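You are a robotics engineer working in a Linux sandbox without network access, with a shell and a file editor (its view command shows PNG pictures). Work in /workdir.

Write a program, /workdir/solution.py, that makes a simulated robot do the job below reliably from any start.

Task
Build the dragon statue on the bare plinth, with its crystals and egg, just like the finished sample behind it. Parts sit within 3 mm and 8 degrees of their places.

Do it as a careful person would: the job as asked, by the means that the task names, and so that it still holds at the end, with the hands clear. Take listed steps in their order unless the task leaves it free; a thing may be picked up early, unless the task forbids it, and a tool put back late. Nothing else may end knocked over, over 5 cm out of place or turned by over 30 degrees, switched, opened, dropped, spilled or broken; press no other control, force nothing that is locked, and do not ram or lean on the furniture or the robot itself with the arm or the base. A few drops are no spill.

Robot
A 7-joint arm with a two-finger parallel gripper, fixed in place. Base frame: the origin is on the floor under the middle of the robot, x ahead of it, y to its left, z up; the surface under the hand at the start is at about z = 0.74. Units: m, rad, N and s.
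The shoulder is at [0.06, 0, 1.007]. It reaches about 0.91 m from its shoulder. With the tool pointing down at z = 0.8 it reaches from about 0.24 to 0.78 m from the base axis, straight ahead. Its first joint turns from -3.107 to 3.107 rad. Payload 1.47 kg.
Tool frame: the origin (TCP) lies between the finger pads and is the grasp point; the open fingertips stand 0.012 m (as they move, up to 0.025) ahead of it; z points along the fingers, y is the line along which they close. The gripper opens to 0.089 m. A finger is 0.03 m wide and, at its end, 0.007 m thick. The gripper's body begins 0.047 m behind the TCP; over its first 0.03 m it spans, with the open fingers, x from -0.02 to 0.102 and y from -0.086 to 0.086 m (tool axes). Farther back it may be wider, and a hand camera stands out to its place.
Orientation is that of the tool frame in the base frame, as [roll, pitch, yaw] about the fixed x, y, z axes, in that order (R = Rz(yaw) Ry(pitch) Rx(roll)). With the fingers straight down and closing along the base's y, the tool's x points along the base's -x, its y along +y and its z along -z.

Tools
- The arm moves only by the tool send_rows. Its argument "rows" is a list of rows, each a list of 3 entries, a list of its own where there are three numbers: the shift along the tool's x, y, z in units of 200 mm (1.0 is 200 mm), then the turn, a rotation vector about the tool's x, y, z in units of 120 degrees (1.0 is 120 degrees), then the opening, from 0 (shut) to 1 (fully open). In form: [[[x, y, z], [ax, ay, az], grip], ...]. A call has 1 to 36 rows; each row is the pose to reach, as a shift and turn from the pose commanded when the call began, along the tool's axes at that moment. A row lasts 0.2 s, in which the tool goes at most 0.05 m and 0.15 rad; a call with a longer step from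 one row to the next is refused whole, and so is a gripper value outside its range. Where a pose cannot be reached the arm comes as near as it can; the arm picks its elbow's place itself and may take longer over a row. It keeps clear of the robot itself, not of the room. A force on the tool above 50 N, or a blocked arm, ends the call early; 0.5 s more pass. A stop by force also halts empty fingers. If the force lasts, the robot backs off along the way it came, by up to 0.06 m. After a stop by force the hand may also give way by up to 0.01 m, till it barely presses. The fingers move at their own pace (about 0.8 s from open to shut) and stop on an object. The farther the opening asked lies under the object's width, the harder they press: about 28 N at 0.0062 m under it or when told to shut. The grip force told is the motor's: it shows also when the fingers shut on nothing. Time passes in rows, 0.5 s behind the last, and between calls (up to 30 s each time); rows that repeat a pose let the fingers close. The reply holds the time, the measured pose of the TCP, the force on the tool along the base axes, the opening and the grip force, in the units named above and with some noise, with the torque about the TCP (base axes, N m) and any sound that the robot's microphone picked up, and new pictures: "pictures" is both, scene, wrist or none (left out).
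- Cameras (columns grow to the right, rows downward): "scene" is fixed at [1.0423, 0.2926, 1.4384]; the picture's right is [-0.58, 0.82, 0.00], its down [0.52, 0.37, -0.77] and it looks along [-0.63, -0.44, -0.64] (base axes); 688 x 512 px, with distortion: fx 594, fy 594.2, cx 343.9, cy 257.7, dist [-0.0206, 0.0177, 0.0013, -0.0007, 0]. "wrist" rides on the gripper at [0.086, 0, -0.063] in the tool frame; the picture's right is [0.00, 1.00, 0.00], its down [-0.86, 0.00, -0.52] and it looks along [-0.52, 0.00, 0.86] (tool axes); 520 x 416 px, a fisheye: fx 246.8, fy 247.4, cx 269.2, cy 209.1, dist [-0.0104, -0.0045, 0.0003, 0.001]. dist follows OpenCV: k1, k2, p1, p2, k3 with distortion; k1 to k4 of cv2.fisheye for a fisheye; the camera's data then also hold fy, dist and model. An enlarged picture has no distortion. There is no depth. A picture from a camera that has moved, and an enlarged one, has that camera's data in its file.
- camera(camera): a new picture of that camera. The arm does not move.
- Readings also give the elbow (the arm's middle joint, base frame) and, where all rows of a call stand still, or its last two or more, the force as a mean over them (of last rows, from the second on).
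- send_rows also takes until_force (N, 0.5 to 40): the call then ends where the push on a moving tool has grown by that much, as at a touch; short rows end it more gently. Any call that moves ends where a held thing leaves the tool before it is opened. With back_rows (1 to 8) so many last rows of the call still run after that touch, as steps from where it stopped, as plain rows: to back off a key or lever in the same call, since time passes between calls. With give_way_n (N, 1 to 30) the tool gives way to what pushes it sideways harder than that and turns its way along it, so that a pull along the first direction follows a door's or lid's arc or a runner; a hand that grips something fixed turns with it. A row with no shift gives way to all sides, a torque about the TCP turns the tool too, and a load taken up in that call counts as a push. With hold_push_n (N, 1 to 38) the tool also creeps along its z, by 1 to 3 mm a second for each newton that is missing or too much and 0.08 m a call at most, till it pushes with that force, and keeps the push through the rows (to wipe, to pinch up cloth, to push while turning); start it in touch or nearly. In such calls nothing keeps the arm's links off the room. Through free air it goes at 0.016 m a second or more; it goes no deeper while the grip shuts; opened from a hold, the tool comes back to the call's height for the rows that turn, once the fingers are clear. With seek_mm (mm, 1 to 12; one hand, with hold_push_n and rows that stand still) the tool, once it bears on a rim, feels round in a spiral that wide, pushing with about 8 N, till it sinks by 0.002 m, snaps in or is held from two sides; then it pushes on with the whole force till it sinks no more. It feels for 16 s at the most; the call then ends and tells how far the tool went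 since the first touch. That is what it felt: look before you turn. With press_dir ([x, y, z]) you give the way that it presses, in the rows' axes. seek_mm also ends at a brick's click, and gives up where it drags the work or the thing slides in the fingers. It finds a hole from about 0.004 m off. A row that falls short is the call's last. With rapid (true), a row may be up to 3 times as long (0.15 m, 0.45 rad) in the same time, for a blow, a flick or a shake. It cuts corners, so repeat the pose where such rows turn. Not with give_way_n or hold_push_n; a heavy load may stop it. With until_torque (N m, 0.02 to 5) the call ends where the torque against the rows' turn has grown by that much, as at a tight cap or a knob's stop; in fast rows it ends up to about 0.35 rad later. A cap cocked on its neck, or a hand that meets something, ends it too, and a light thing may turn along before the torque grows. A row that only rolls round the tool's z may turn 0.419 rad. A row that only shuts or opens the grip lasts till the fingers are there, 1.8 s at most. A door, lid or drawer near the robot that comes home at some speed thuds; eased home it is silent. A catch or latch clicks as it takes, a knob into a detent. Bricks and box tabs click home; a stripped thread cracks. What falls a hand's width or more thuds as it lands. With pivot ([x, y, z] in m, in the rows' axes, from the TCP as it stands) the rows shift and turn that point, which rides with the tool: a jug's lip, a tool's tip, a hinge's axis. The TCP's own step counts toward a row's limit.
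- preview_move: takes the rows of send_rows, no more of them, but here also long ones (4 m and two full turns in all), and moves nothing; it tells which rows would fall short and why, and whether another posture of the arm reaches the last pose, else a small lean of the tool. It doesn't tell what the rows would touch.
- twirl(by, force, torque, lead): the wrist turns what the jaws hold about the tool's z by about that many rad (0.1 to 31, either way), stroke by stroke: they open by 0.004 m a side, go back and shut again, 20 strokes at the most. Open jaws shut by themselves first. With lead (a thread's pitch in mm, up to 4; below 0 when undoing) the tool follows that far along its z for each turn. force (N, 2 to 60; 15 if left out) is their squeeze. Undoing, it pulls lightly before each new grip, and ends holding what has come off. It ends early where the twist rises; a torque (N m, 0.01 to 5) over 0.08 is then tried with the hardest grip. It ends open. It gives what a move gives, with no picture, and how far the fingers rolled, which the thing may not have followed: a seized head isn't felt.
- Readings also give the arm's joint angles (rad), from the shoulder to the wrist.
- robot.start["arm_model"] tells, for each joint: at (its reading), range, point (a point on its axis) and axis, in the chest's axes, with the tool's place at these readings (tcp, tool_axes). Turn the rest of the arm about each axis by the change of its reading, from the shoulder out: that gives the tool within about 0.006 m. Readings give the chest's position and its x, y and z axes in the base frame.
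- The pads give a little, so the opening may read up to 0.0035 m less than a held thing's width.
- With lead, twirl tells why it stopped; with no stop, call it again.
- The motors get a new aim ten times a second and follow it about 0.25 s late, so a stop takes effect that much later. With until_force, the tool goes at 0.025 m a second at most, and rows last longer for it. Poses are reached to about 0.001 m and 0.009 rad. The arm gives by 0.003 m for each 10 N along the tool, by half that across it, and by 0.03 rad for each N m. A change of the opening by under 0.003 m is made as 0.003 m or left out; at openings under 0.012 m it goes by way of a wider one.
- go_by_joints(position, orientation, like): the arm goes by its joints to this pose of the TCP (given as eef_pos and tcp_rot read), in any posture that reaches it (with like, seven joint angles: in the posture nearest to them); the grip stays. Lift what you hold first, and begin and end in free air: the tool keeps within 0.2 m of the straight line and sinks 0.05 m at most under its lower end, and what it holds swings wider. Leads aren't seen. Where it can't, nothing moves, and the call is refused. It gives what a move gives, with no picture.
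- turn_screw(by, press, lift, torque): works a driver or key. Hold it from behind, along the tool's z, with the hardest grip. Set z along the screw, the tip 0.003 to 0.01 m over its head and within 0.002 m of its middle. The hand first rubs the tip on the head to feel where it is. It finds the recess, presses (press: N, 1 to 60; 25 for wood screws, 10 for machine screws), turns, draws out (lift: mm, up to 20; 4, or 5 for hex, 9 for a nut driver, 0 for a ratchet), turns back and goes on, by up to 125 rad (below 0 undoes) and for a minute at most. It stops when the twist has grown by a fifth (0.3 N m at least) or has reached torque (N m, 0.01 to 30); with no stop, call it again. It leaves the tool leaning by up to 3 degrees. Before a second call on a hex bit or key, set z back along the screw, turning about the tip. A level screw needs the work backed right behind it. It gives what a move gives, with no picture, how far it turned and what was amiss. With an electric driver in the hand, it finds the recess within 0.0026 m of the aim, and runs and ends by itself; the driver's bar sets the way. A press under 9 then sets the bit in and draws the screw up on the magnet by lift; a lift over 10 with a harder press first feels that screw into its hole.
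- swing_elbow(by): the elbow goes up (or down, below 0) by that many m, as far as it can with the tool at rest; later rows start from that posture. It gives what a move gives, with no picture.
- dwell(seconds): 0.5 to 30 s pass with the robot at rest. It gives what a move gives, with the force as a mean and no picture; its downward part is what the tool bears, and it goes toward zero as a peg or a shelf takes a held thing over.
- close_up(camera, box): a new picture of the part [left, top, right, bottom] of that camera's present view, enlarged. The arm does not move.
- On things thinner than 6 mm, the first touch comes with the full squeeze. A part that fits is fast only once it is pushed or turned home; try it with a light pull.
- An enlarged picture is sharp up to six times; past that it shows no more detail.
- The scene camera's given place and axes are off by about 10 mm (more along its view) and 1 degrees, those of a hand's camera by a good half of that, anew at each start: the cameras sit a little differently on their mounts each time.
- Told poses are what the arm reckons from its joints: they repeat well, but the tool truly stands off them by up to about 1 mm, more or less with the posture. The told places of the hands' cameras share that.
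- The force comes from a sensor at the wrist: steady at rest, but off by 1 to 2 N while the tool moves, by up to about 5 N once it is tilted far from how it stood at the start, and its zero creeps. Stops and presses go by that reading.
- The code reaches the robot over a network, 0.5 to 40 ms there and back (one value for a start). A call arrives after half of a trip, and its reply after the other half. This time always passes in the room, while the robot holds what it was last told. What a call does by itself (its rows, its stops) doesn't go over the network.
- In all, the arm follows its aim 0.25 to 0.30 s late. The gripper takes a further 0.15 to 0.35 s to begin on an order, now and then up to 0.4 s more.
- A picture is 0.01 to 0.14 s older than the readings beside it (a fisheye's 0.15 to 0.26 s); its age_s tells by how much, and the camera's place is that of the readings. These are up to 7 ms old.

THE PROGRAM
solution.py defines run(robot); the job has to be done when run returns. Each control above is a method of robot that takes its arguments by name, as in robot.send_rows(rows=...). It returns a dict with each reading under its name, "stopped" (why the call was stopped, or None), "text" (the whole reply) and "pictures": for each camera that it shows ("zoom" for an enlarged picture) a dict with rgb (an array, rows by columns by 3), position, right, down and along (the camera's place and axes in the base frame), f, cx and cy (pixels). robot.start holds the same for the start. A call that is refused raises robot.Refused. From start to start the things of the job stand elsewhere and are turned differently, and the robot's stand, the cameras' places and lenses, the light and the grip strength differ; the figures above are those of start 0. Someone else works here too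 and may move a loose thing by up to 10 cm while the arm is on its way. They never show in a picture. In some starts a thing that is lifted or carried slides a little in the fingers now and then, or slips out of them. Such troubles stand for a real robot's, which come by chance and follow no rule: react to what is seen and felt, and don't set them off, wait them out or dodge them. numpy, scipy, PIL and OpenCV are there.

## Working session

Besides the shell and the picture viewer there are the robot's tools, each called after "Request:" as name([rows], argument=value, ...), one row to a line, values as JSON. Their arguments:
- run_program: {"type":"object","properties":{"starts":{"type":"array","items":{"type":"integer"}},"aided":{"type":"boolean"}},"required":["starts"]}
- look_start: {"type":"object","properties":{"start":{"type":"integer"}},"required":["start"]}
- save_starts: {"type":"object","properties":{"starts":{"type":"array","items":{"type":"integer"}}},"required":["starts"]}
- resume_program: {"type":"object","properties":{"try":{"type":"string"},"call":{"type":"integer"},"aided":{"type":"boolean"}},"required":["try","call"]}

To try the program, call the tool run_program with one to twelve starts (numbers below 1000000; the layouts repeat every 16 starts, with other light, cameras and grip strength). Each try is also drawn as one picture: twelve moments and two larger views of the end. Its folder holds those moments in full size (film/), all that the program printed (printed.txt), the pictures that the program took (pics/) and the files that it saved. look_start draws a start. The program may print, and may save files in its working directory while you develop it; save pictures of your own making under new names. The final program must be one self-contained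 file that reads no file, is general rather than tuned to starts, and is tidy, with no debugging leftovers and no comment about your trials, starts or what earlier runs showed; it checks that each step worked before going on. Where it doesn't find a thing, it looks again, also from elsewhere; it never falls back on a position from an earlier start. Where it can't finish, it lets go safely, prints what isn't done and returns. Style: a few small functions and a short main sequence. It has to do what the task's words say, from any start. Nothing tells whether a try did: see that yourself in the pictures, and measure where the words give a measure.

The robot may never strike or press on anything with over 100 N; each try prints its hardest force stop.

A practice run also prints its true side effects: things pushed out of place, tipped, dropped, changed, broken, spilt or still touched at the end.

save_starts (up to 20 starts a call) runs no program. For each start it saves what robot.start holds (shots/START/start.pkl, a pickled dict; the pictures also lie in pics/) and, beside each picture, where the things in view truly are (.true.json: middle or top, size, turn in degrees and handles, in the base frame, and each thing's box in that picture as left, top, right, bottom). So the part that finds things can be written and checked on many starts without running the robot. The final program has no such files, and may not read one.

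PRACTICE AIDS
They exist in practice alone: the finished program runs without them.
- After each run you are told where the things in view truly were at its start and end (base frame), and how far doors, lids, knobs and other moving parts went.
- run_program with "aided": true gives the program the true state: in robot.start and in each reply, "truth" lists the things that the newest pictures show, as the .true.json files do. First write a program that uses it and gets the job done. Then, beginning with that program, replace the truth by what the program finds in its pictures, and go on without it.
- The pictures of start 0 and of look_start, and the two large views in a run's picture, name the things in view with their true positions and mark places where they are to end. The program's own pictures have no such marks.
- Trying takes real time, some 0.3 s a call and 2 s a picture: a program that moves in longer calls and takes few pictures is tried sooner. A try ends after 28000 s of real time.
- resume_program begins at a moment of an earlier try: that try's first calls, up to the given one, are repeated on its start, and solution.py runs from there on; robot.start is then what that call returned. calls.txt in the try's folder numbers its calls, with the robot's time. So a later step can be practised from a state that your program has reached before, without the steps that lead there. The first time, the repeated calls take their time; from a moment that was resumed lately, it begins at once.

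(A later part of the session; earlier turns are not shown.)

```bash
cd /workdir; cp -r src dev/src_run030; python3 dev/sumy.py '030*' wing,body,neck,head,tail,egg,crystal | sed 's/\(NONE \)\{2,\}/NONE+ /g' | cut -c1-520
```

```text
120 body @522: L.90 H.87 >g DROP I.87t26 [stand 0>26 w48 r3] P H.85 >s26 in L.88 [g] P H.90 >g in L.89 OK
120 right wing @984: L.97 H.94 >g10 DROP I.81t88 [board 18>26 w14 r7] P H.95 down I.83t90 [stand 36>59 w78 r6] P H.93 >s61 inX H.93 >s64 in L.95t8 [g] P H.72 H.93 >g in L.90 OK
120 left wing @1634: L.94 DROP GONE I.78t98 NONE+ [board 8>22 w15 r10] P H.67 H.81 NONE down I.79t72 [board 0>24 w15 r6] P H.96 down I.82t85 [stand 27>62 w78 r8] P H.89 >b30 down I.83t89 [stand 36>58 w78 r8] P H.95 >s59 inX H.93 >s59 in SHO L.84t8 [g] P H.90 >g in L.92 OK
121 body @548: L.86 DROP GONE I.90 [g] P H.86 >g in L.87 OK
121 right wing @914: L.98 DROP GONE I.87t40 NONE [board 27>38 w15 r11] P H.87 down I.83t90 [stand 36>59 w78 r6] P H.95 >s59 in L.90t8 [g] P H.92 >g in L.91 OK
121 left wing @1455: L.96 DROP GONE I.79t78 [board 0>15 w78 r9] P H.92 down I.81t85 [stand 27>62 w78 r6] P H.96 >s64 in L.91t6 [g] P H.92 >g in L.97 OK
122 body @550: L.89 DROP GONE I.84t21 [g] P H.84 >g15 in L.88 OK
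122 right wing @866: L.96 DROP GONE I.85t91 [board 0>9 w64 r4] P H.62 H.92 NONE down I.77t92 [board 9>11 w66 r5] P left GONE I.80t80 [board 9>6 w78 r5] P H.96 down I.81t86 [stand 27>63 w78 r7] P H.94 >s64 in L.94t8 [g] P H.92 >g in L.90 OK
122 left wing @1704: L.92 H.93 >g DROP I.76t68 [board 9>22 w16 r5] P H.92 down I.80t89 [stand 36>58 w78 r8] P H.92 >s59 inX H.89 >s57 in L.82t8 [g] P H.93 >g in L.93 OK
123 tall crystal @485: L.96 H.74 H.90 >g in L.96 OK
123 neck @712: L.92 DROP GONE I.85t93 [board 0>8 w67 r4] P H.91 down I.78t94 [stand 63>33 w23 r7] P H.91 >s30 SHO SHO REF in L.90 [g] P H.86 >g inX H.81 >g inX H.86 >s in L.89 [g] P H.87 >g in L.92 OK
123 right wing @1500: L.96 H.92 >g DROP I.89t71 [board 18>48 w15 r6] P H.83 down I.78t86 [stand 27>62 w78 r5] P H.91 >s63 in L.87t7 [g] P H.86 >g in L.89 OK
123 left wing @2039: L.80 H.94 >g DROP I.90t107 NONE+ [board 34>26 w63 r10] P H.91 down I.82t87 [stand 36>57 w78 r8] P H.89 >s58 in L.14! I.77t90 NONE+ [board 8>6 w78 r10] P H.89 down I.83t88 [stand 36>58 w78 r8] P H.86! >s54 left inX H.85! >s14 inX H.91 >g17 in L.88 OK
124 neck @629: L.78 DROP GONE I.79t104 NONE+ FAIL
124 right wing @785: L.97 DROP GONE I.75t111 NONE [board 27>10 w10 r12] P H.52! H.95 >b34 down I.80t85 [stand 27>62 w78 r6] P H.93 >s64 inX H.88 >b28 down I.79t89 [stand 36>59 w78 r6] P H.87 >s59 in L.88t8 [g] P H.94 >g in L.89 OK
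124 left wing @1697: L.91 DROP GONE I.88t48 [stand 9>39 w11 r3] P H.79 >s42 in L.87t8 [g] P H.92 >g18 in L.91 OK
124 neck @2043: L.76t104 NONE+ FAIL
124 neck @2117: L.86t104 NONE+ FAIL
124 neck @2135: L.77t103 NONE+ FAIL
124 neck @2237: L.82t103 NONE+ FAIL
124 neck @2253: L.77t103 NONE+ FAIL
125 neck @618: L.81 DROP GONE I.92t83 NONE+ FAIL
125 right wing @751: L.95 H.88 >g10 DROP I.81t79 [board 0>15 w78 r5] P H.97 down I.81t86 [stand 27>63 w78 r6] P H.97 >b31 down I.82t85 [stand 27>62 w78 r5] P H.96 >s63 in L.95t8 [g] P H.89 >g in L.91 OK
125 left wing @1455: L.96 H.91 >g DROP I.86t42 NONE+ FAIL
125 neck @1621: L.90t84 NONE [board 36>20 w65 r10] P H.90 down I.90t84 [stand 45>39 w22 r4] P H.86 >s38 in L.90 H.88 >g in L.74 OK
125 left wing @2033: L.91t42 NONE+ FAIL
125 left wing @2202: L.85t42 NONE+ FAIL
125 left wing @2221: L.87t42 NONE+ FAIL
125 left wing @2332: L.86t42 NONE+ FAIL
125 left wing @2352: L.88t42 NONE+ FAIL
126 body @533: L.90 DROP H.92 >g in L.87 OK
126 right wing @762: L.97 DROP GONE I.80t79 [stand 18>63 w78 r6] P H.90 >b30 down I.82t89 [stand 36>58 w78 r6] P H.90 >s62 in L.92t8 [g] P H.93 >g in L.87 OK
126 left wing @1316: L.94 [s] P H.95 >g DROP I.73t68 [board 9>22 w16 r5] P H.93 down I.77t86 [stand 27>62 w78 r7] P H.93 >s64 in L.87t8 H.96 >g in L.96 OK
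127 body @549: L.89 H.80 >g DROP I.84t24 [g] P H.90 >g inX H.88 >g inX H.91 >s in L.88 [g] P H.85 >g in L.91 OK
127 neck @1095: L.86 H.91 >g in L.87 [g] P H.91 >g inX H.92 >g in L.87 OK
127 right wing @1426: L.96 left GONE I.84t110 NONE [board 0>24 w15 r8] P H.92 down I.78t88 [stand 36>57 w78 r7] P H.92 >s58 in L.87t8 [g] P H.90 >g in L.89 OK
127 left wing @1975: L.96 H.84 >s18 DROP I.82t74 [board 0>21 w15 r7] P H.87 down I.75t86 [stand 27>63 w78 r7] P H.89 >s64 in L.80t7 [g] P H.94 >s30 in L.94t6 [g] P H.75 H.95 >s33 in L.95t6 [g] P H.96 >g in L.89 OK
128 body @531: L.87 H.88 >g DROP I.79t71 [board 36>29 w77 r8] P H.81 >b10 down I.79t113 [stand 63>51 w50 r7] P H.79 >s50 in L.91 [g] P H.87 >g in L.88 OK
128 right wing @1346: L.97 DROP GONE I.76t92 [stand 36>61 w77 r10] P H.90 >s62 left I.83t99 [board 0>22 w65 r8] P H.93 left I.81t93 [stand 45>55 w78 r8] P H.92 >s56 in L.92t8 [g] P H.93 >g in L.90 OK
128 left wing @2059: L.96 DROP GONE I.88t124 [board 27>12 w15 r6] P H.86! down I.85t85 [stand 27>62 w78 r8] P H.94 >b31 down I.81t89 [stand 36>58 w78 r8] P H.92 >s60 inX H.78 >s61 left in L.04t5! I.84t111 [board 36>18 w16 r7] P H.82 down I.82t89 [stand 36>58 w78 r7] P H.93 >s58 in L.94 [g] P H.91 >g in L.95 OK
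129 body @515: L.87 DROP GONE I.81t106 NONE [board 18>23 w62 r14] P H.88 down I.78t104 [stand 45>62 w76 r12] P H.87 >s62 in L.86 [g] P H.90 >g in L.85 OK
129 right wing @1197: L.97 H.95 >g DROP I.91t32 [stand 0>32 w10 r3] P H.95 >s32 in L.92t7 [g] P H.94 >g in L.90 OK
129 left wing @1568: L.17! I.80t107 [board 0>16 w64 r10] P DROP GONE I.83t91 [board 0>3 w67 r6] P H.94 down I.78t87 [stand 36>61 w78 r6] P H.96 >s61 in L.89 H.93 >g in L.94 OK
```

```bash
cd /workdir; ls; ls dev | head -100; wc -l src/*.py; diff -rq src dev/src_run030; cat dev/build.py
```

```text
dev
pics
runs
shots
solution.py
src
start0
v
b_kit_first.py
base.py
build.py
cal4.npy
ed.py
ex1.py
ex10.py
ex11.py
ex12.py
ex13.py
ex14.py
ex15.py
ex16.py
ex17.py
ex18.py
ex2.py
ex3.py
ex4.py
ex5.py
ex6.py
ex7.py
ex8.py
ex9.py
hooks.py
lg.sh
lib.py
log.sh
model.py
mont.py
mot.py
plib.py
refine.py
sets.pkl
solution_run024.py
src_ctx10a
src_ctx11a
src_ctx4a
src_ctx5a
src_ctx5b
src_ctx6
src_ctx8a
src_ctx9a
src_run022
src_run030
sumy.py
t1.py
t10.py
t11.py
t12.py
t13.py
t14.py
t15.py
t16.py
t17.py
t18.py
t19.py
t2.py
t20.py
t21.py
t22.py
t23.py
t24.py
t25.py
t26.py
t27.py
t28.py
t29.py
t3.py
t30.py
t31.py
t32.py
t33.py
t34.py
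t35.py
t36.py
t4.py
t40.py
t41.py
t42.py
t43.py
t44.py
t45.py
t46.py
t47.py
t48.py
t49.py
t5.py
t50.py
t51.py
t52.py
t53.py
t54.py
t55.py
t56.py
t57.py
t58.py
t59.py
t6.py
t60.py
t61.py
   79 src/a_geom.py
  150 src/b_kit.py
  212 src/bb_scene.py
   76 src/c_pic.py
   74 src/d_plinth.py
  199 src/e_fit.py
  166 src/f_arm.py
  203 src/g_find.py
  255 src/h_plan.py
  183 src/i_hand.py
   65 src/j_job.py
 1662 total
"""build.py [extra dev files...]  -> solution.py"""
import sys,glob
s=''.join(open(f).read() for f in sorted(glob.glob('/workdir/src/*.py'))).rstrip()+'\n'
for f in sys.argv[1:]: s+='\n\n'+open(f).read()
open('/workdir/solution.py','w').write(s); compile(s,'solution.py','exec'); print(len(s.split('\n')),'lines')
```

```bash
cd /workdir; python3 dev/build.py; cat src/a_geom.py src/b_kit.py src/bb_scene.py
```

```text
1663 lines
"""Builds the dragon statue: finds the plinth and the parts with the hand camera, then plugs in one part after another."""
from dataclasses import dataclass, replace
from functools import cache, cached_property

import cv2
import numpy as np
from scipy import ndimage
from scipy.optimize import least_squares, linear_sum_assignment
from scipy.spatial import ConvexHull, cKDTree
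from scipy.spatial.transform import Rotation

MM = 0.001
DEG = np.pi / 180
UP = np.array([0.0, 0.0, 1.0])
DICE = np.random.default_rng(0)
inv, norm = np.linalg.inv, np.linalg.norm


class Trouble(Exception):
    """A step that cannot be done."""


# ---------------------------------------------------------------- poses (4 x 4 matrices)

def pose(at=(0, 0, 0), turn=(0, 0, 0)):
    T = np.zeros((*np.broadcast(at, turn).shape[:-1], 4, 4))
    T[..., :3, :3], T[..., :3, 3], T[..., 3, 3] = Rotation.from_rotvec(turn).as_matrix(), at, 1
    return T


def upright(at, yaw):
    return pose(at, yaw * UP)


def shifted(T, by):
    return pose(by) @ T


def at_height(T, z):
    return shifted(T, (z - T[2, 3]) * UP)


def apply(T, points):
    return np.asarray(points) @ T[:3, :3].T + T[:3, 3]


def apply_each(poses, points):
    return points @ poses[:, :3, :3].transpose(0, 2, 1) + poses[:, None, :3, 3]


def turn_of(T):
    return Rotation.from_matrix(T[:3, :3]).as_rotvec()


def apart(A, B):
    """The distance and the angle between two poses."""
    return norm(A[:3, 3] - B[:3, 3]), norm(turn_of(inv(A) @ B))


def halfway(A, B):
    return A @ pose((inv(A) @ B)[:3, 3] / 2, turn_of(inv(A) @ B) / 2)


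def tilt_of(T):
    return np.arccos(np.clip(T[..., 2, 2], -1, 1))


def heading(T):
    return np.arctan2(T[1, 0], T[0, 0])


def wrap(angle):
    return (angle + np.pi) % (2 * np.pi) - np.pi


def unit(v):
    return v / np.maximum(norm(v, axis=-1, keepdims=True), 1e-12)


# ---------------------------------------------------------------- the kit (mm; x to the dragon's front, origin at the peg's root)

PLINTH_TOP = (206, 132)
PLINTH_SIZE = (214, 140, 28)
STAND_SIZE = (44, 44, 18)
BOARD_SIZE, BOARD_MIDDLE = (680, 320, 16), (0, 20)
WING_SWEEP, WING_POST, POST_SIZE = 148 * DEG, (30, 0, 15), (10, 14, 33)
GRAIN = 2.5 * MM
GLOBE = np.array([[np.cos(a) * np.cos(b), np.sin(a) * np.cos(b), np.sin(b)]
                  for a in np.arange(0, 360, 15) * DEG for b in np.arange(-90, 91, 15) * DEG]).round(6)


def hull(*nodes, roundness=1):
    """One convex piece around nodes (x, y, z, radius or three radii); roundness 0 makes the nodes boxes."""
    return [np.vstack([[x, y, z] + np.sign(GLOBE) * abs(GLOBE) ** roundness * r for x, y, z, r in nodes]) * MM]


def loft(*nodes, roundness=1):
    return [hull(*ends, roundness=roundness)[0] for ends in zip(nodes, nodes[1:])]


def lathe(*rings, roundness=1):
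    return hull(*[(0, 0, z, (r, r, 0)) for z, r in rings], roundness=roundness)


def paired(pieces):
    return pieces + [piece * [1, -1, 1] for piece in pieces]


def tail_shape():
    skin = lathe((0, 9.7), (5, 10.3)) + loft(
        (8.8, 0.3, 12.7, 10.0), (-7.0, 0.6, 12.5, 9.0), (-16.1, 5.0, 13.1, 8.6), (-24.1, 11.8, 16.3, 7.4),
        (-26.9, 20.6, 22.0, 6.4), (-26.3, 31.3, 31.2, 5.2), (-17.9, 39.5, 44.5, 3.5))
    return skin, hull((-22.5, 44.2, 47.9, 0), (-20.5, 35.7, 49.8, 0), (-12.9, 33.9, 45.8, 0), (-12.4, 45.4, 42.4, 0), (-7.2, 45.1, 61.8, 0)), []


def body_shape():
    trunk = loft((-12.4, 0, 3, (24.3, 22.2, 0)), (-11.1, 0, 15, (33.2, 24.9, 0)), (-7.5, 0, 30, (29.7, 24.9, 0)), (-0.8, 0, 40, (29.3, 22.9, 0)),
                 (2.5, 0, 50, (28.3, 21.8, 0)), (6.0, 0, 62, (32.4, 24.4, 0)), (6.8, 0, 74, (28.8, 21.9, 0)), roundness=0.8)
    legs = (loft((24.2, 17.1, 44.1, 7.0), (31.8, 19.2, 26.0, 5.4), (37.3, 17.3, 9.2, 5.0))
            + loft((-21.8, 22.0, 22.6, 8.2), (-5.7, 23.8, 20.8, 8.0), (-13.8, 26.5, 5.9, 4.5), (5.7, 26.8, 5.6, 4.4)))
    belly = loft((20, 0, 10, (3, 11, 2)), (28, 0, 40, (3, 11, 2)), (35, 0, 60, (3, 11, 2)), (34, 0, 72, (3, 11, 2)), roundness=0.3)
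    spines = loft((-45, 0, 14, (4, 2, 2)), (-30, 0, 50, (4, 2, 2)), (-23, 0, 72, (4, 2, 2)))
    claws = hull((44, 17, 3, (5, 5, 3))) + hull((14, 26, 4, (6, 5, 3)))
    return trunk + paired(legs), belly + spines + paired(claws), []


def neck_shape():
    skin = loft(*[(x, 0, z, (13.0 - z / 50 * 3.0, 11.6 - z / 50 * 2.4, 0)) for x, z in [(0.8, 0), (-0.1, 12), (2.0, 25), (6.1, 38), (8.8, 50)]], roundness=0.8)
    plates = loft((11, 0, 5, (2, 7, 2)), (11, 0, 22, (2, 7, 2)), (16, 0, 45, (2, 7, 2)), roundness=0.3)
    return skin, plates + loft((-14, 0, 7, (4, 2, 2)), (-13, 0, 22, (4, 2, 2)), (-5, 0, 46, (4, 2, 2))), []


def head_shape():
    skull = hull((-11.0, 0, 14.7, (0, 7.5, 7.3)), (-4, 0, 16.1, (0, 9.5, 9.7)), (4, 0, 14.4, (0, 12.2, 13.2)), (12, 0, 16.5, (0, 9.7, 9.1)),
                 (31.9, 0, 13.3, (0, 4.2, 4.4)))
    horns = paired(loft((-3, 8, 19, 3.5), (-11, 13, 27, 3), (-17, 15, 36, 2), (-21, 14, 44, 1)) + hull((9, 10, 19, 3)))
    return skull + lathe((0, 9.1), (6, 9.6)) + hull((7.7, 0, 5.9, 5.0), (23.8, 0, -0.4, 2.7)), horns, horns


def wing_shape(side):
    elbow = (10.6, 0, 71.8)
    tips = [(86.8, 0, 99.4), (92.7, 0, 60.6), (69.0, 0, 29.3), (33.8, 0, 14.8)]
    rim = [tips[0], (78.2, 0, 86.0), (81.6, 0, 70.9), tips[1], (76.5, 0, 54.5), (67.6, 0, 42.2), tips[2], (50.3, 0, 31.4), (38.8, 0, 25.0), tips[3], (3, 0, 14.8)]
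    arm = lathe((0, 6.7), (7.1, 7.0)) + loft((0, 0, 7, 5.5), (-0.0, 0, 30, 5.8), (3.8, 0, 52, 5.2), (11.5, 0, 70.9, 4.8))
    ribs = [hull((*elbow, 3.9), (*tip, 2.1))[0] for tip in tips]
    web, fan = ([hull(*[(*corner, (0, 2.4, 0)) for corner in (elbow, *edge)])[0] for edge in zip(line, line[1:])] for line in (rim, tips))
    claw = hull((11, 0, 75, 2), (10, 0, 84, 0.5))
    return [[apply(upright((0, 0, 0), side * WING_SWEEP), piece) for piece in group] for group in (arm + ribs + web, claw, fan)]


def egg_shape():
    return lathe((0, 7.4), (4, 10.8), (9, 12.3), (15, 12.6), (26, 9.8), (31, 6.2), (33.2, 2.3)), [], []


def crystal_shape(height):
    return lathe((0, 8.1), (height - 15.9, 9.6), (height, 0), roundness=0), [], []


@dataclass
class Part:
    """A part: where it plugs in, its peg, where the pads hold it, and its shape.

    The shape is the skin in the part's own colour, the trim in other colours, and what the pads bear on besides the skin."""
    name: str
    colour: str
    parent: str
    socket: tuple
    peg_width: float
    peg_length: float
    grip: tuple
    shape: tuple
    grip_yaw: float = 0
    symmetry: int = 1

    def __post_init__(self):
        half = self.peg_width / 2
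        peg = lathe((0, half), (2.5 - self.peg_length, half), (-self.peg_length, half - 1.5), roundness=0)
        self.skin, self.trim, hard, self.peg = ([piece[ConvexHull(piece).vertices] for piece in group] for group in (*self.shape, peg))
        self.pieces = self.skin + self.trim + self.peg
        self.corners = np.vstack(self.pieces)
        self.middle = (self.corners.min(0) + self.corners.max(0)) / 2
        self.radius = norm(self.corners - self.middle, axis=1).max()
        self.inside, self.surface, normals, owners = sample_solid(self.pieces)
        self.centre_of_mass, self.weight = self.inside.mean(0), len(self.inside) * GRAIN ** 3 * 1e4
        self.solid = sample_solid(self.skin + self.peg + hard)[1]
        picks = spread_out(self.surface, 110)
        self.marks, self.normals, self.coloured = self.surface[picks], normals[picks], owners[picks] < len(self.skin)


def spread_out(points, count):
    """The numbers of so many of the points, each as far from those before it as can be."""
    picks, gaps = [0], np.inf
    while len(picks) < count:
        gaps = np.minimum(gaps, norm(points - points[picks[-1]], axis=1))
        picks.append(gaps.argmax())
    return picks


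def lattice(low, high, pitch):
    return np.stack(np.meshgrid(*[np.arange(a, b + 1e-9, step) for a, b, step in np.broadcast(low, high, pitch)], indexing="ij"), axis=-1)


def sample_solid(pieces):
    """Points inside a union of convex pieces, points on its surface, and the normals and the pieces' numbers there."""
    corners = np.vstack(pieces)
    grid = lattice(corners.min(0) - GRAIN / 2, corners.max(0) + GRAIN, GRAIN).reshape(-1, 3)
    height, normal, owner = np.ones(len(grid)), np.zeros_like(grid), np.zeros(len(grid))
    for number, piece in enumerate(pieces):
        faces = ConvexHull(piece).equations
        near = np.flatnonzero(((grid > piece.min(0) - GRAIN) & (grid < piece.max(0) + GRAIN)).all(1))
        above = grid[near] @ faces[:, :3].T + faces[:, 3]
        closer = above.max(1) < height[near]
        height[near[closer]], normal[near[closer]], owner[near[closer]] = above.max(1)[closer], faces[above.argmax(1)[closer], :3], number
    shell = abs(height) < GRAIN / 2
    return grid[height < 0], (grid - height[:, None] * normal)[shell], normal[shell], owner[shell]


KIT = {part.name: part for part in [
    Part("tail", "red", "plinth", (-66, -10, 0), 10, 14.5, (11, 0, 21.5), tail_shape(), -3 * DEG),
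    Part("egg", "gold", "plinth", (12, 46, 0), 8, 12, (0, 0, 22), egg_shape(), symmetry=4),
    Part("short crystal", "green", "plinth", (78, 38, 0), 8, 12, (0, 0, 23), crystal_shape(40), symmetry=4),
    Part("tall crystal", "blue", "plinth", (78, -38, 0), 8, 12, (0, 0, 32), crystal_shape(62), symmetry=4),
    Part("body", "red", "plinth", (0, -10, 0), 16, 15, (6, 0, 60), body_shape()),
    Part("neck", "red", "body", (21, 0, 74), 10, 13, (4, 0, 32), neck_shape()),
    Part("right wing", "red", "body", (-5, -12, 74), 8, 13, (-11, -7, 54), wing_shape(-1), -WING_SWEEP),
    Part("left wing", "red", "body", (-5, 12, 74), 8, 13, (-11, 7, 54), wing_shape(1), WING_SWEEP),
    Part("head", "red", "neck", (8, 0, 50), 8, 12, (9, 0, 22.5), head_shape())]}


# ---------------------------------------------------------------- the hand and what is in its way

SHOULDER = np.array([0.06, 0.0, 1.007])
REACH, WRIST_BEHIND, WRIST_ASIDE = 0.637, 0.247, 0.076
MAX_OPENING, MAX_ROLL, MAX_LEAN = 0.089, 2.7, 64 * DEG
CELL, MAP = 3 * MM, 400


def hand(at, yaw, tilt=0.0):
    """A pose of the tool, pointing down but for a tilt about the line along which it closes."""
    return upright(at, yaw) @ pose(turn=(0, -tilt, 0)) @ pose(turn=(np.pi, 0, 0))


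def lean_of(T):
    """The turn that takes straight down to the tool's direction."""
    return unit(np.cross(-UP, T[:3, 2])) * np.arccos(np.clip(-T[2, 2], -1, 1))


def yaw_of(T):
    """The tool's heading with its lean taken out."""
    x, y = (T[..., k, 0] * (1 - T[..., 2, 2]) + T[..., k, 2] * T[..., 2, 0] for k in (0, 1))
    return np.arctan2(y, x)


def bearing(T):
    return np.arctan2(T[..., 1, 3], T[..., 0, 3] - SHOULDER[0])


def roll_of(T):
    """About the angle of the arm's last joint."""
    return wrap(bearing(T) - yaw_of(T))


def wrist_of(T):
    along = T[..., :3, 2]
    behind = T[..., :3, 3] - WRIST_BEHIND * along
    return behind + WRIST_ASIDE * unit(np.cross(np.cross(along, SHOULDER - behind), along))


def spare_reach(T):
    return REACH - norm(wrist_of(T) - SHOULDER, axis=-1)


def outward(T):
    """The axis about which a tool at T turns to point away from the shoulder."""
    return np.array([np.sin(bearing(T)), -np.cos(bearing(T)), 0])


def within_reach(T):
    """The pose, leaned outward if the arm is too short for it."""
    T, step = T.copy(), pose(turn=0.005 * outward(T))
    for _ in range(200):
        if spare_reach(T) >= 0:
            break
        T[:3, :3] = step[:3, :3] @ T[:3, :3]
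    return T


def fingertip(opening):
    """How far the fingertips stand ahead of the TCP: they swing on links, and so draw back as they open."""
    return np.sqrt((55 * MM) ** 2 - (opening / 2 - 8.6 * MM) ** 2) - 30 * MM


def gripper_boxes(opening):
    """The hand as boxes (lower and upper corner) in the tool frame; those on the side of +y come first."""
    w, tip = opening / 2 / MM, fingertip(opening) / MM
    half = np.array([[-15, w, tip - 10, 15, w + 9, tip], [-15, w, -15, 15, w + 16, tip - 10], [-16, w, -22, 16, w + 20, -15],
                     [-18, w, -32, 18, w + 28, -22], [-19, 12, -62, 19, min(w + 54, 88), -32], [-20, 0, -75, 20, 54, -47],
                     [-40, 0, -200, 40, 54, -65], [66, -24, -100, 104, 24, -47], [20, 0, -120, 70, 24, -65],
                     [-66, 0, -135, 0, 26, -80]]).reshape(-1, 2, 3) * MM
    return np.vstack([half, np.sort(half * [1, -1, 1], axis=1)])


def box_corners(boxes):
    return boxes[:, np.array(list(np.ndindex(2, 2, 2))), [0, 1, 2]].reshape(-1, 3)


@cache
def hand_points(opening):
    """Points about 12 mm apart on the outside of the hand."""
    boxes = gripper_boxes(opening)
    points = np.vstack([lattice(low, high, (high - low) / np.ceil((high - low) / 0.012)).reshape(-1, 3) for low, high in boxes])
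    inside = (points > boxes[:, :1] + [MM, -MM, -MM]) & (points < boxes[:, 1:] - MM)
    return points[~inside.all(2).any(0)].astype(np.float32)


def box_gap(points, boxes):
    """The least distance between points and boxes, below 0 inside, up to 3 cm."""
    points, (low, high) = points.T.copy(), boxes.transpose(1, 0, 2)[..., None]
    points = points.compress(((points > low.min(0) - 0.03) & (points < high.max(0) + 0.03)).all(0), axis=1)
    gaps = np.maximum(low - points, points - high)
    return (norm(np.maximum(gaps, 0), axis=1) + np.minimum(gaps.max(1), 0)).min(initial=0.03)


def hand_clearance(T, opening, points):
    local = apply(inv(T), points)
    local[:, 1] = abs(local[:, 1])
    return box_gap(local, gripper_boxes(opening)[:10])


def block_under(T, size):
    return T, np.array([[[-0.5, -0.5, -1], [0.5, 0.5, 0]]]) * size * MM


def block_top(T, box):
    return apply(T, lattice(box[0, 0] * [1, 1, 0], box[0, 1], 2 * MM)[:, :, 0])


def block_rim(T, box):
    top = block_top(T, box)
    return np.vstack([top[0], top[-1], top[:, 0], top[:, -1]])


@dataclass(frozen=True)
class Scene:
    """The floor's height, the parts' poses by name, the blocks as (pose, box) by name, and points on other things."""
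    floor: float
    poses: dict
    blocks: dict
    clutter: np.ndarray

    @property
    def plinth(self):
        return self.blocks["plinth"][0]

    @property
    def board_top(self):
        return self.floor + BOARD_SIZE[2] * MM

    @property
    def stand_top(self):
        return self.board_top + STAND_SIZE[2] * MM

    def over_board(self, point, margins=0):
        board, box = self.blocks["board"]
        return (apply(inv(board), point)[:2] * [[-1], [1]] < box[0, 1, :2] + margins).all()

    def home(self, part):
        """The pose in which the part belongs."""
        return (self.plinth if part.parent == "plinth" else self.home(KIT[part.parent])) @ pose(np.array(part.socket) * MM)

    def seated(self, part):
        """Whether the part sits in its place, as far as it was seen."""
        if part.name not in self.poses:
            return False
        off = inv(self.home(part)) @ self.poses[part.name]
        angle = tilt_of(off) if part.symmetry == 4 else norm(turn_of(off))
        return -5 * MM < off[2, 3] < 2.5 * MM and norm(off[:2, 3]) < 4.5 * MM and angle < 10 * DEG

    def without(self, name):
        return replace(self, poses={other: T for other, T in self.poses.items() if other != name})

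    def with_part(self, name, T):
        return replace(self, poses={**self.poses, name: T})

    def with_block(self, name, T, size=STAND_SIZE):
        return replace(self, blocks={**self.blocks, name: block_under(T, size)})

    def with_stand(self, part, T):
        """The scene with the stand of a part that stands at T, and the post on which a wing leans."""
        scene, post = self.with_block(part.name, T), T @ upright((0, 0, 0), part.grip_yaw) @ pose(np.array(WING_POST) * MM)
        return scene.with_block("post of the " + part.name, post, POST_SIZE) if "wing" in part.name else scene

    def with_clutter(self, *clouds):
        return replace(self, clutter=np.vstack([self.clutter, *clouds]))

    @cached_property
    def things(self):
        return np.vstack([self.clutter, *(apply(T, KIT[name].surface) for name, T in self.poses.items())])

    @cached_property
    def points(self):
        return np.vstack([self.things, *(block_rim(*block) for block in self.blocks.values())])

    @cached_property
    def tree(self):
        return cKDTree(self.points)

    @cached_property
    def relief(self):
        """How high things stand, as a map with its middle at the base and cells of CELL."""
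        tops = np.vstack([self.things, *(block_top(*block).reshape(-1, 3) for block in self.blocks.values())])
        heights = np.full((2 * MAP, 2 * MAP), self.floor, np.float32)
        np.maximum.at(heights, tuple(np.clip(tops[:, 1::-1] / CELL + MAP, 0, 2 * MAP - 1).round().astype(int).T), tops[:, 2])
        return heights

    def headroom(self, poses, points, spread=0):
        """For each of many poses, how high each of the points stands over the relief, widened by so many cells."""
        x, y, z = ((poses[:, k, :3] @ points.T + poses[:, k, 3:]).astype(np.float32) for k in range(3))
        relief = cv2.dilate(self.relief, np.ones((2 * spread + 1,) * 2)) if spread else self.relief
        return z - cv2.remap(relief, x / CELL + MAP, y / CELL + MAP, cv2.INTER_NEAREST)

    def open_to(self, tools, openings):
        """Roughly, for many poses at once, whether the hand can come down to them."""
        clear, steps = np.zeros(len(tools), bool), np.round(openings / (4 * MM))
        for step in np.unique(steps):
            clear[steps == step] = self.headroom(tools[steps == step].astype(np.float32), hand_points(step * 4 * MM)).min(1) > 0
        return clear

    def ground_gap(self, points):
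        """How near the points come to the floor and to the blocks, up to 3 cm."""
        return min([points[:, 2].min() - self.floor, *(box_gap(apply(inv(T), points), box) for T, box in self.blocks.values())])

    def gap(self, points):
        return min(self.ground_gap(points), self.tree.query(points, distance_upper_bound=0.03)[0].min())

    def clearance(self, T, opening, load=None):
        """How near the hand and the wrist come to anything, and the points that the hand carries, up to 3 cm."""
        return min(self.ground_gap(apply(T, box_corners(gripper_boxes(opening)))), hand_clearance(T, opening, self.points),
                   self.tree.query(wrist_of(T))[0] - 0.06, np.inf if load is None else self.gap(apply(T, load)))
```

```bash
cd /workdir; cat src/c_pic.py src/d_plinth.py src/e_fit.py
```

```text
# ---------------------------------------------------------------- pictures

DARK = 0.4


class Picture:
    """A picture with the state of the hand; `mount` corrects the camera's told place and `gains` its colour cast."""

    def __init__(self, data, tcp, opening, mount, gains=1):
        self.lens, self.tcp, self.opening, self.mount = data, tcp, opening, mount
        self.rgb = cv2.GaussianBlur((data["rgb"] * gains).astype(np.float32), (0, 0), 0.8)
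        axes = np.column_stack([data["right"], data["down"], data["along"]])
        self.told = pose(data["position"], Rotation.from_matrix(axes).as_rotvec())

    @property
    def camera(self):
        return self.told @ self.mount

    @property
    def eye(self):
        return self.camera[:3, 3]

    def project(self, points):
        return pixels(self.lens, apply(inv(self.camera), points)).astype(np.float32)

    def sample(self, points):
        """The colours at a 2-D array of points; NaN outside the picture."""
        return cv2.remap(self.rgb, self.project(points), None, cv2.INTER_LINEAR, borderValue=(np.nan,) * 3)


def pixels(lens, q):
    """Where points given in the camera's axes show in its picture."""
    if lens.get("model") == "fisheye":
        off = np.maximum(norm(q[..., :2], axis=-1, keepdims=True), 1e-9)
        angle = np.arctan2(off, q[..., 2:])
        flat = q[..., :2] / off * angle * np.polyval([*lens["dist"][::-1], 1], angle ** 2)
    else:
        flat = q[..., :2] / np.maximum(q[..., 2:], 5 * MM)
    return flat * [lens["f"], lens.get("fy", lens["f"])] + [lens["cx"], lens["cy"]]


def tint(rgb, colour):
    """How much the pixels have this colour: about 0 for grey, 0.5 for the colour in full."""
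    r, g, b = np.moveaxis(rgb, -1, 0)
    rg, rb, gb = ((more - less) / (more + less + 12) for more, less in ((r, g), (r, b), (g, b)))
    return np.minimum(*{"red": (rg, rb + 0.1), "green": (-rg, gb + 0.25), "blue": (-rb, 0.25 - rg), "gold": (gb, 0.7 - rg)}[colour])


def find_edges(picture, points, across, reach, colour=None):
    """Seeks an edge from each point along `across`: where the colour or the dark ends, or else the sharpest change.

    Returns the points found and which of them are clear."""
    steps = np.linspace(-reach, reach, 33)
    lines = points[:, None] + steps[:, None] * across[:, None]
    along = unit(np.cross(across, points - picture.eye))[:, None]
    rgb = sum(picture.sample(lines + side * MM * along) for side in (-0.5, 0, 0.5)) / 3
    blur = max(1.5, 0.3 * MM / (steps[1] - steps[0]))

    def slope(values):
        return np.nan_to_num(ndimage.gaussian_filter1d(values, blur, axis=1, order=1, mode="nearest")) * blur * 2.5

    if colour:
        rise = DARK * np.maximum(slope(np.log(rgb.max(2) + 25)), 0) - slope(tint(rgb, colour))
    else:
        rise = norm(slope(rgb), axis=2) / (np.nan_to_num(rgb).mean((1, 2))[:, None] + 20)
    best = np.clip((rise * (1 - 0.4 * (steps / reach) ** 2)).argmax(1), 1, len(steps) - 2)
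    before, peak, after = (rise[np.arange(len(best)), best + k] for k in (-1, 0, 1))
    fine = np.clip(0.5 * (before - after) / np.minimum(before - 2 * peak + after, -1e-9), -1, 1)
    return points + (steps[best] + fine * (steps[1] - steps[0]))[:, None] * across, peak > 0.07


def soften(miss, scale):
    """Residuals for least squares in which outliers weigh little."""
    return np.sign(miss) * np.sqrt(np.log1p((miss / scale) ** 2))


# ---------------------------------------------------------------- the plinth

def square_edges(x, y, length, width, count):
    """Points on the sides of a level rectangle (mm), and their tangents."""
    tangents = np.repeat([[0, 1, 0], [-1, 0, 0], [0, -1, 0], [1, 0, 0]], count, axis=0)
    along = np.tile(np.linspace(-0.3, 0.3, count), 4)[:, None]
    return ((np.cross(tangents, UP) / 2 + tangents * along) * [length, width, 0] + [x, y, 0]) * MM, tangents


def plinth_sockets(filled=()):
    return [(*part.socket[:2], part.peg_width + 0.3) for part in KIT.values() if part.parent == "plinth" and part.name not in filled]


def match_plinth(picture, centre, span, yaws, pitch):
    """The best match of the bare plinth's top within `span` of `centre`: its score and its pose."""
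    def grid(half):
        ticks = np.arange(-round(half / pitch), round(half / pitch) + 1) * pitch
        return np.stack([*np.meshgrid(ticks, ticks), np.zeros((len(ticks),) * 2)], axis=-1)

    def detail(image):
        return image - 0.8 * cv2.GaussianBlur(image, (0, 0), 10 * MM / pitch)

    view = detail(np.log(np.nan_to_num(picture.sample(grid(span + 0.14) + centre).mean(2), nan=60) + 20))
    best = (-1, None)
    for yaw in yaws:
        flat = apply(upright((0, 0, 0), -yaw), grid(0.14))[..., :2] / MM
        top = (abs(flat) < np.array(PLINTH_TOP) / 2).all(2).astype(np.float32)
        for x, y, size in plinth_sockets():
            top[(abs(flat - [x, y]) < size / 2).all(2)] = -0.5
        _, score, _, at = cv2.minMaxLoc(cv2.matchTemplate(view, detail(top), cv2.TM_CCOEFF_NORMED))
        if score > best[0]:
            best = (score, upright(centre + [at[0] * pitch - span, at[1] * pitch - span, 0], yaw))
    return best


def calibrate(pictures, guess, filled=()):
    """Fits the plinth's pose to its edges, and the camera's mount too while it is bare; also tells the share of edges that agree."""
    edges = [square_edges(0, 0, *PLINTH_TOP, 9)] + [square_edges(x, y, size, size, 3) for x, y, size in plinth_sockets(filled)]
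    points, tangents = (np.vstack(group) for group in zip(*edges))
    yaws = heading(guess) + np.arange(-4, 4.1, 1) * DEG
    seen, known = [match_plinth(picture, guess[:3, 3], 0.03, yaws, 1 * MM)[1] for picture in pictures], pictures[0].mount

    def unpack(x):
        return guess @ upright(x[:3], x[3]), known if filled else known @ pose(x[4:7], x[7:])

    def trace(picture, T, reach):
        placed = apply(T, points)
        found, clear = find_edges(picture, placed, unit(np.cross(tangents @ T[:3, :3].T, placed - picture.eye)), reach)
        return apply(inv(picture.camera), found), clear

    def errors(x):
        plinth, mount = unpack(x)
        cameras = [inv(plinth) @ picture.told @ mount for picture in pictures]
        return np.array([(unit(np.cross(tangents, ray @ C[:3, :3].T)) * (C[:3, 3] - points)).sum(1) for C, ray in zip(cameras, rays)])

    x = np.zeros(10)
    for reach in (4 * MM, 2 * MM, 1.2 * MM):
        rays, clear = map(np.array, zip(*[trace(picture, T, reach) for picture, T in zip(pictures, seen)]))
        for scale in (10 * MM, reach / 5):
            x = least_squares(lambda x: soften(errors(x)[clear], scale), x, x_scale=0.01).x
        plinth, mount = unpack(x)
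        seen = [plinth] * len(pictures)
        for picture in pictures:
            picture.mount = mount
    return plinth, mount, (clear & (abs(errors(x)) < 0.6 * MM)).mean()


def colour_gains(pictures, plinth):
    """The gains that make the plinth's top grey."""
    top = apply(plinth, lattice((-0.09, -0.05, 0), (0.09, 0.05, 0), 0.01)[:, :, 0])
    grey = np.nanmedian([picture.sample(top) for picture in pictures], axis=(0, 1, 2))
    return grey.mean() / grey


# ---------------------------------------------------------------- fitting a part's outline to pictures

def hidden(picture, points, scene):
    """Which points show against the hand or lie behind a block."""
    behind = np.zeros(len(points), bool)
    for (T, boxes), depth in [((picture.tcp, gripper_boxes(picture.opening)), np.inf), *((block, 1) for block in scene.blocks.values())]:
        eye = apply(inv(T), picture.eye)
        hits = (boxes[:, :, None] - eye) / (apply(inv(T), points) - eye + 1e-12)
        enter, leave = hits.min(1).max(2), hits.max(1).min(2)
        behind |= ((0 < enter) & (enter < np.minimum(leave, depth))).any(0)
    return behind


class Sketch:
    """A small flat view from an eye toward a point, in which parts are drawn."""

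    def __init__(self, eye, centre, radius, size):
        self.camera = pose(eye, Rotation.align_vectors([unit(centre - eye)], [UP])[0].as_rotvec())
        self.lens = {"f": size / 2 * norm(centre - eye) / radius, "cx": size / 2, "cy": size / 2}
        self.mask = np.zeros((size, size), np.uint8)

    def flat(self, points):
        return pixels(self.lens, apply(inv(self.camera), points)).astype(np.float32)

    def draw(self, points, value=1):
        """Fills the convex hull of the points, and returns its corners in turn."""
        u = self.flat(points)
        ring = cv2.convexHull(u, returnPoints=False)[:, 0]
        cv2.fillConvexPoly(self.mask, (u[ring] * 8).astype(np.int32), value, shift=3)
        return ring

    def draw_parts(self, poses, value=1):
        for name, T in poses.items():
            part = KIT[name]
            u = self.flat(apply(T, part.corners[::7]))
            if (u.max(0) > 0).all() and (u.min(0) < len(self.mask)).all():
                for piece in part.pieces:
                    self.draw(apply(T, piece), value)

    def covered(self, points):
        u = np.clip(self.flat(points).round().astype(int), 0, len(self.mask) - 1)
        return self.mask[u[:, 1], u[:, 0]] > 0

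    def trace(self, pieces, T):
        """Draws the pieces, and returns points all round each of them and the outward directions there."""
        points, tangents, eye = [], [], self.camera[:3, 3]
        for piece in pieces:
            piece = apply(T, piece)
            ring = piece[self.draw(piece)]
            sides = np.roll(ring, -1, axis=0) - ring
            lengths = norm(np.cross(sides, unit(ring - eye)), axis=1)
            ticks = np.arange(0, lengths.sum(), 1.5 * MM)
            k = np.searchsorted(lengths.cumsum(), ticks, side="right")
            points.append(ring[k] + sides[k] * (1 - (lengths.cumsum()[k] - ticks) / lengths[k])[:, None])
            tangents.append(sides[k])
        return np.vstack(points), unit(np.cross(np.vstack(tangents), np.vstack(points) - eye))


def contours(part, T, picture, scene, margin):
    """The visible edges of the skin, the peg and the sockets, as (points, directions across, colour within)."""
    sketch = Sketch(picture.eye, apply(T, part.middle), 1.5 * part.radius + margin, 600)
    sketch.draw_parts(scene.poses)
    for piece in part.trim:
        sketch.draw(apply(T, piece))
    for pieces, colour in ((part.skin, part.colour), (part.peg, None)):
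        points, across = sketch.trace(pieces, T)
        keep = np.isfinite(picture.sample(points[None])[0, :, 0])
        for out in (0.8 * MM, margin):
            keep &= ~sketch.covered(points + out * across)
        for out in (-1 * MM, margin):
            keep &= ~hidden(picture, points + out * across, scene)
        yield points[keep], across[keep], colour
    yield *socket_rims(part, T, picture, scene), None


def socket_rims(part, T, picture, scene):
    """Points on the visible rims of the part's sockets, and the directions across them."""
    points, tangents = np.zeros((2, 0, 3))
    for child in KIT.values():
        if child.parent == part.name and unit(apply(inv(T), picture.eye) - np.array(child.socket) * MM)[2] > 0.3:
            rim, along = square_edges(*child.socket[:2], *[child.peg_width + 0.3] * 2, 4)
            points, tangents = np.vstack([points, apply(T, rim + child.socket[2] * MM * UP)]), np.vstack([tangents, along @ T[:3, :3].T])
    if not len(points):
        return points, tangents
    sketch = Sketch(picture.eye, apply(T, part.middle), 1.5 * part.radius, 200)
    sketch.draw_parts({name: P for name, P in scene.poses.items() if name != part.parent})
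    keep = ~sketch.covered(points) & ~hidden(picture, points, scene) & np.isfinite(picture.sample(points[None])[0, :, 0])
    return points[keep], unit(np.cross(tangents, points - picture.eye))[keep]


@dataclass
class Fit:
    """A pose, and how many points of the outline agree with the pictures and how many don't."""
    pose: np.ndarray
    hits: int = 0
    misses: int = 0

    @property
    def share(self):
        return self.hits / (self.hits + self.misses + 10)

    @property
    def score(self):
        return self.hits - self.misses / 2


def fit(part, guess, pictures, scene, slack=(30, 30, 30, 30, 30, 30), frame=None, reaches=(8, 5, 3, 2, 1.5), held=False):
    """Refines a part's pose. It is likely to be off by `slack` (mm and degrees), along and about the axes of `frame`.

    A held part's pose is in the tool's frame; a small shift between the camera and the arm is then fitted with it."""
    frame = pose(apply(guess, part.middle)) if frame is None else frame
    scale = np.r_[slack, [2 * held] * 3] * np.repeat([MM, DEG, MM], 3)

    def placed(x):
        return frame @ pose(*np.split(x * scale, 3)[:2]) @ inv(frame) @ guess

    def errors(x):
        return ((apply(placed(x), local) - found) * across).sum(1) + drift @ (x * scale)[6:]

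    x = np.zeros(9)
    for reach in np.array(reaches) * MM:
        edges = []
        for picture in pictures:
            base = picture.tcp if held else np.eye(4)
            T = shifted(base @ placed(x), (x * scale)[6:])
            for points, normals, colour in contours(part, T, picture, scene, min(reach, 3 * MM)):
                if len(points):
                    seen, clear = find_edges(picture, points, normals, reach, colour)
                    edges.append((apply(inv(T), points), apply(inv(base), seen), normals @ base[:3, :3], normals, clear))
        if not edges:
            return Fit(guess)
        local, found, across, drift, clear = map(np.concatenate, zip(*edges))
        x = least_squares(lambda x: np.r_[soften(errors(x)[clear], reach / 3), 3 * soften(x, 1)], x, max_nfev=12).x
    good = clear & (abs(errors(x)) < 0.9 * MM)
    return Fit(placed(x), good.sum(), (~good).sum())


def best_fit(part, guesses, pictures, scene, **options):
    return max((fit(part, T, pictures, scene, **options) for T in guesses), key=lambda result: result.score)


def known(picture, scene):
    """The pixels that show a thing of the scene, or lie outside the lens's circle."""
    mask, u = (picture.rgb.max(2) < 4).astype(np.uint8), picture.project(scene.things).round().astype(int)
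    u = u[((u >= 0) & (u < mask.shape[::-1])).all(1)]
    mask[u[:, 1], u[:, 0]] = 1
    return cv2.dilate(mask, np.ones((5, 5))) > 0


def likeness(part, pictures, scene, blur, held=False):
    """A function that tells for many poses how well the part's colour shows inside their outlines and not around them."""
    shades = [np.clip(tint(picture.rgb, part.colour) / 0.4, 0, 1) - 0.4 for picture in pictures]
    shades = [cv2.GaussianBlur(shade * ~known(picture, scene), (0, 0), blur * len(shade)) for picture, shade in zip(pictures, shades)]

    def judge(poses):
        total = 0
        for picture, shade in zip(pictures, shades):
            placed = picture.tcp @ poses if held else poses
            within, around = (apply_each(placed, part.marks + out * MM * part.normals) for out in (-1, 5))
            rim = np.exp(-((around - within) @ unit(picture.eye - within[0, 0]) / (2 * MM)) ** 2)
            within, around = (cv2.remap(shade, picture.project(points), None, cv2.INTER_LINEAR) for points in (within, around))
            total += (within * part.coloured).mean(1) - 0.4 * np.average(around, 1, rim)
        return total

    return judge


def distinct(part, poses, count):
    """The first so many of the poses that differ clearly from each other."""
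    clouds, left, kept = apply_each(poses, part.marks[:20]), np.ones(len(poses), bool), []
    while len(kept) < count and left.any():
        kept.append(left.argmax())
        left &= norm(clouds - clouds[kept[-1]], axis=2).mean(1) > min(10 * MM, part.radius / 5)
    return poses[kept]


def swarm(part, centre, pictures, scene, held=False):
    """Random poses round a point, jostled till they look most like the part; the likeliest come first."""
    offset = pose(part.centre_of_mass)
    poses = pose(DICE.normal(centre, part.radius / 5, (2000, 3)), Rotation.random(2000, DICE).as_rotvec()) @ inv(offset)
    for stride, rounds, survivors in [(0.3, 25, 600), (0.15, 40, 150), (0.06, 60, 150)]:
        judge = likeness(part, pictures, scene, 0.12 * stride, held)
        scores = judge(poses)
        for _ in range(rounds):
            shift, turn = DICE.normal(0, stride, (2, len(poses), 3)) * DICE.uniform(0.2, 1, (2, len(poses), 1))
            trials = poses @ offset @ pose(0.6 * part.radius * shift, turn) @ inv(offset)
            better = (marks := judge(trials)) > scores
            poses[better], scores[better] = trials[better], marks[better]
        poses = distinct(part, poses[np.argsort(-scores)], survivors)
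    return poses


def wide_fit(part, guesses, pictures, scene, **options):
    """The best fit from very many guesses, of which the first that differ are tried."""
    rough = [fit(part, T, pictures, scene, reaches=(7, 4), **options) for T in distinct(part, guesses, 24)]
    rough.sort(key=lambda result: -result.score)
    return best_fit(part, [result.pose for result in rough[:6]], pictures, scene, reaches=(5, 3, 2, 1.5), **options)
```

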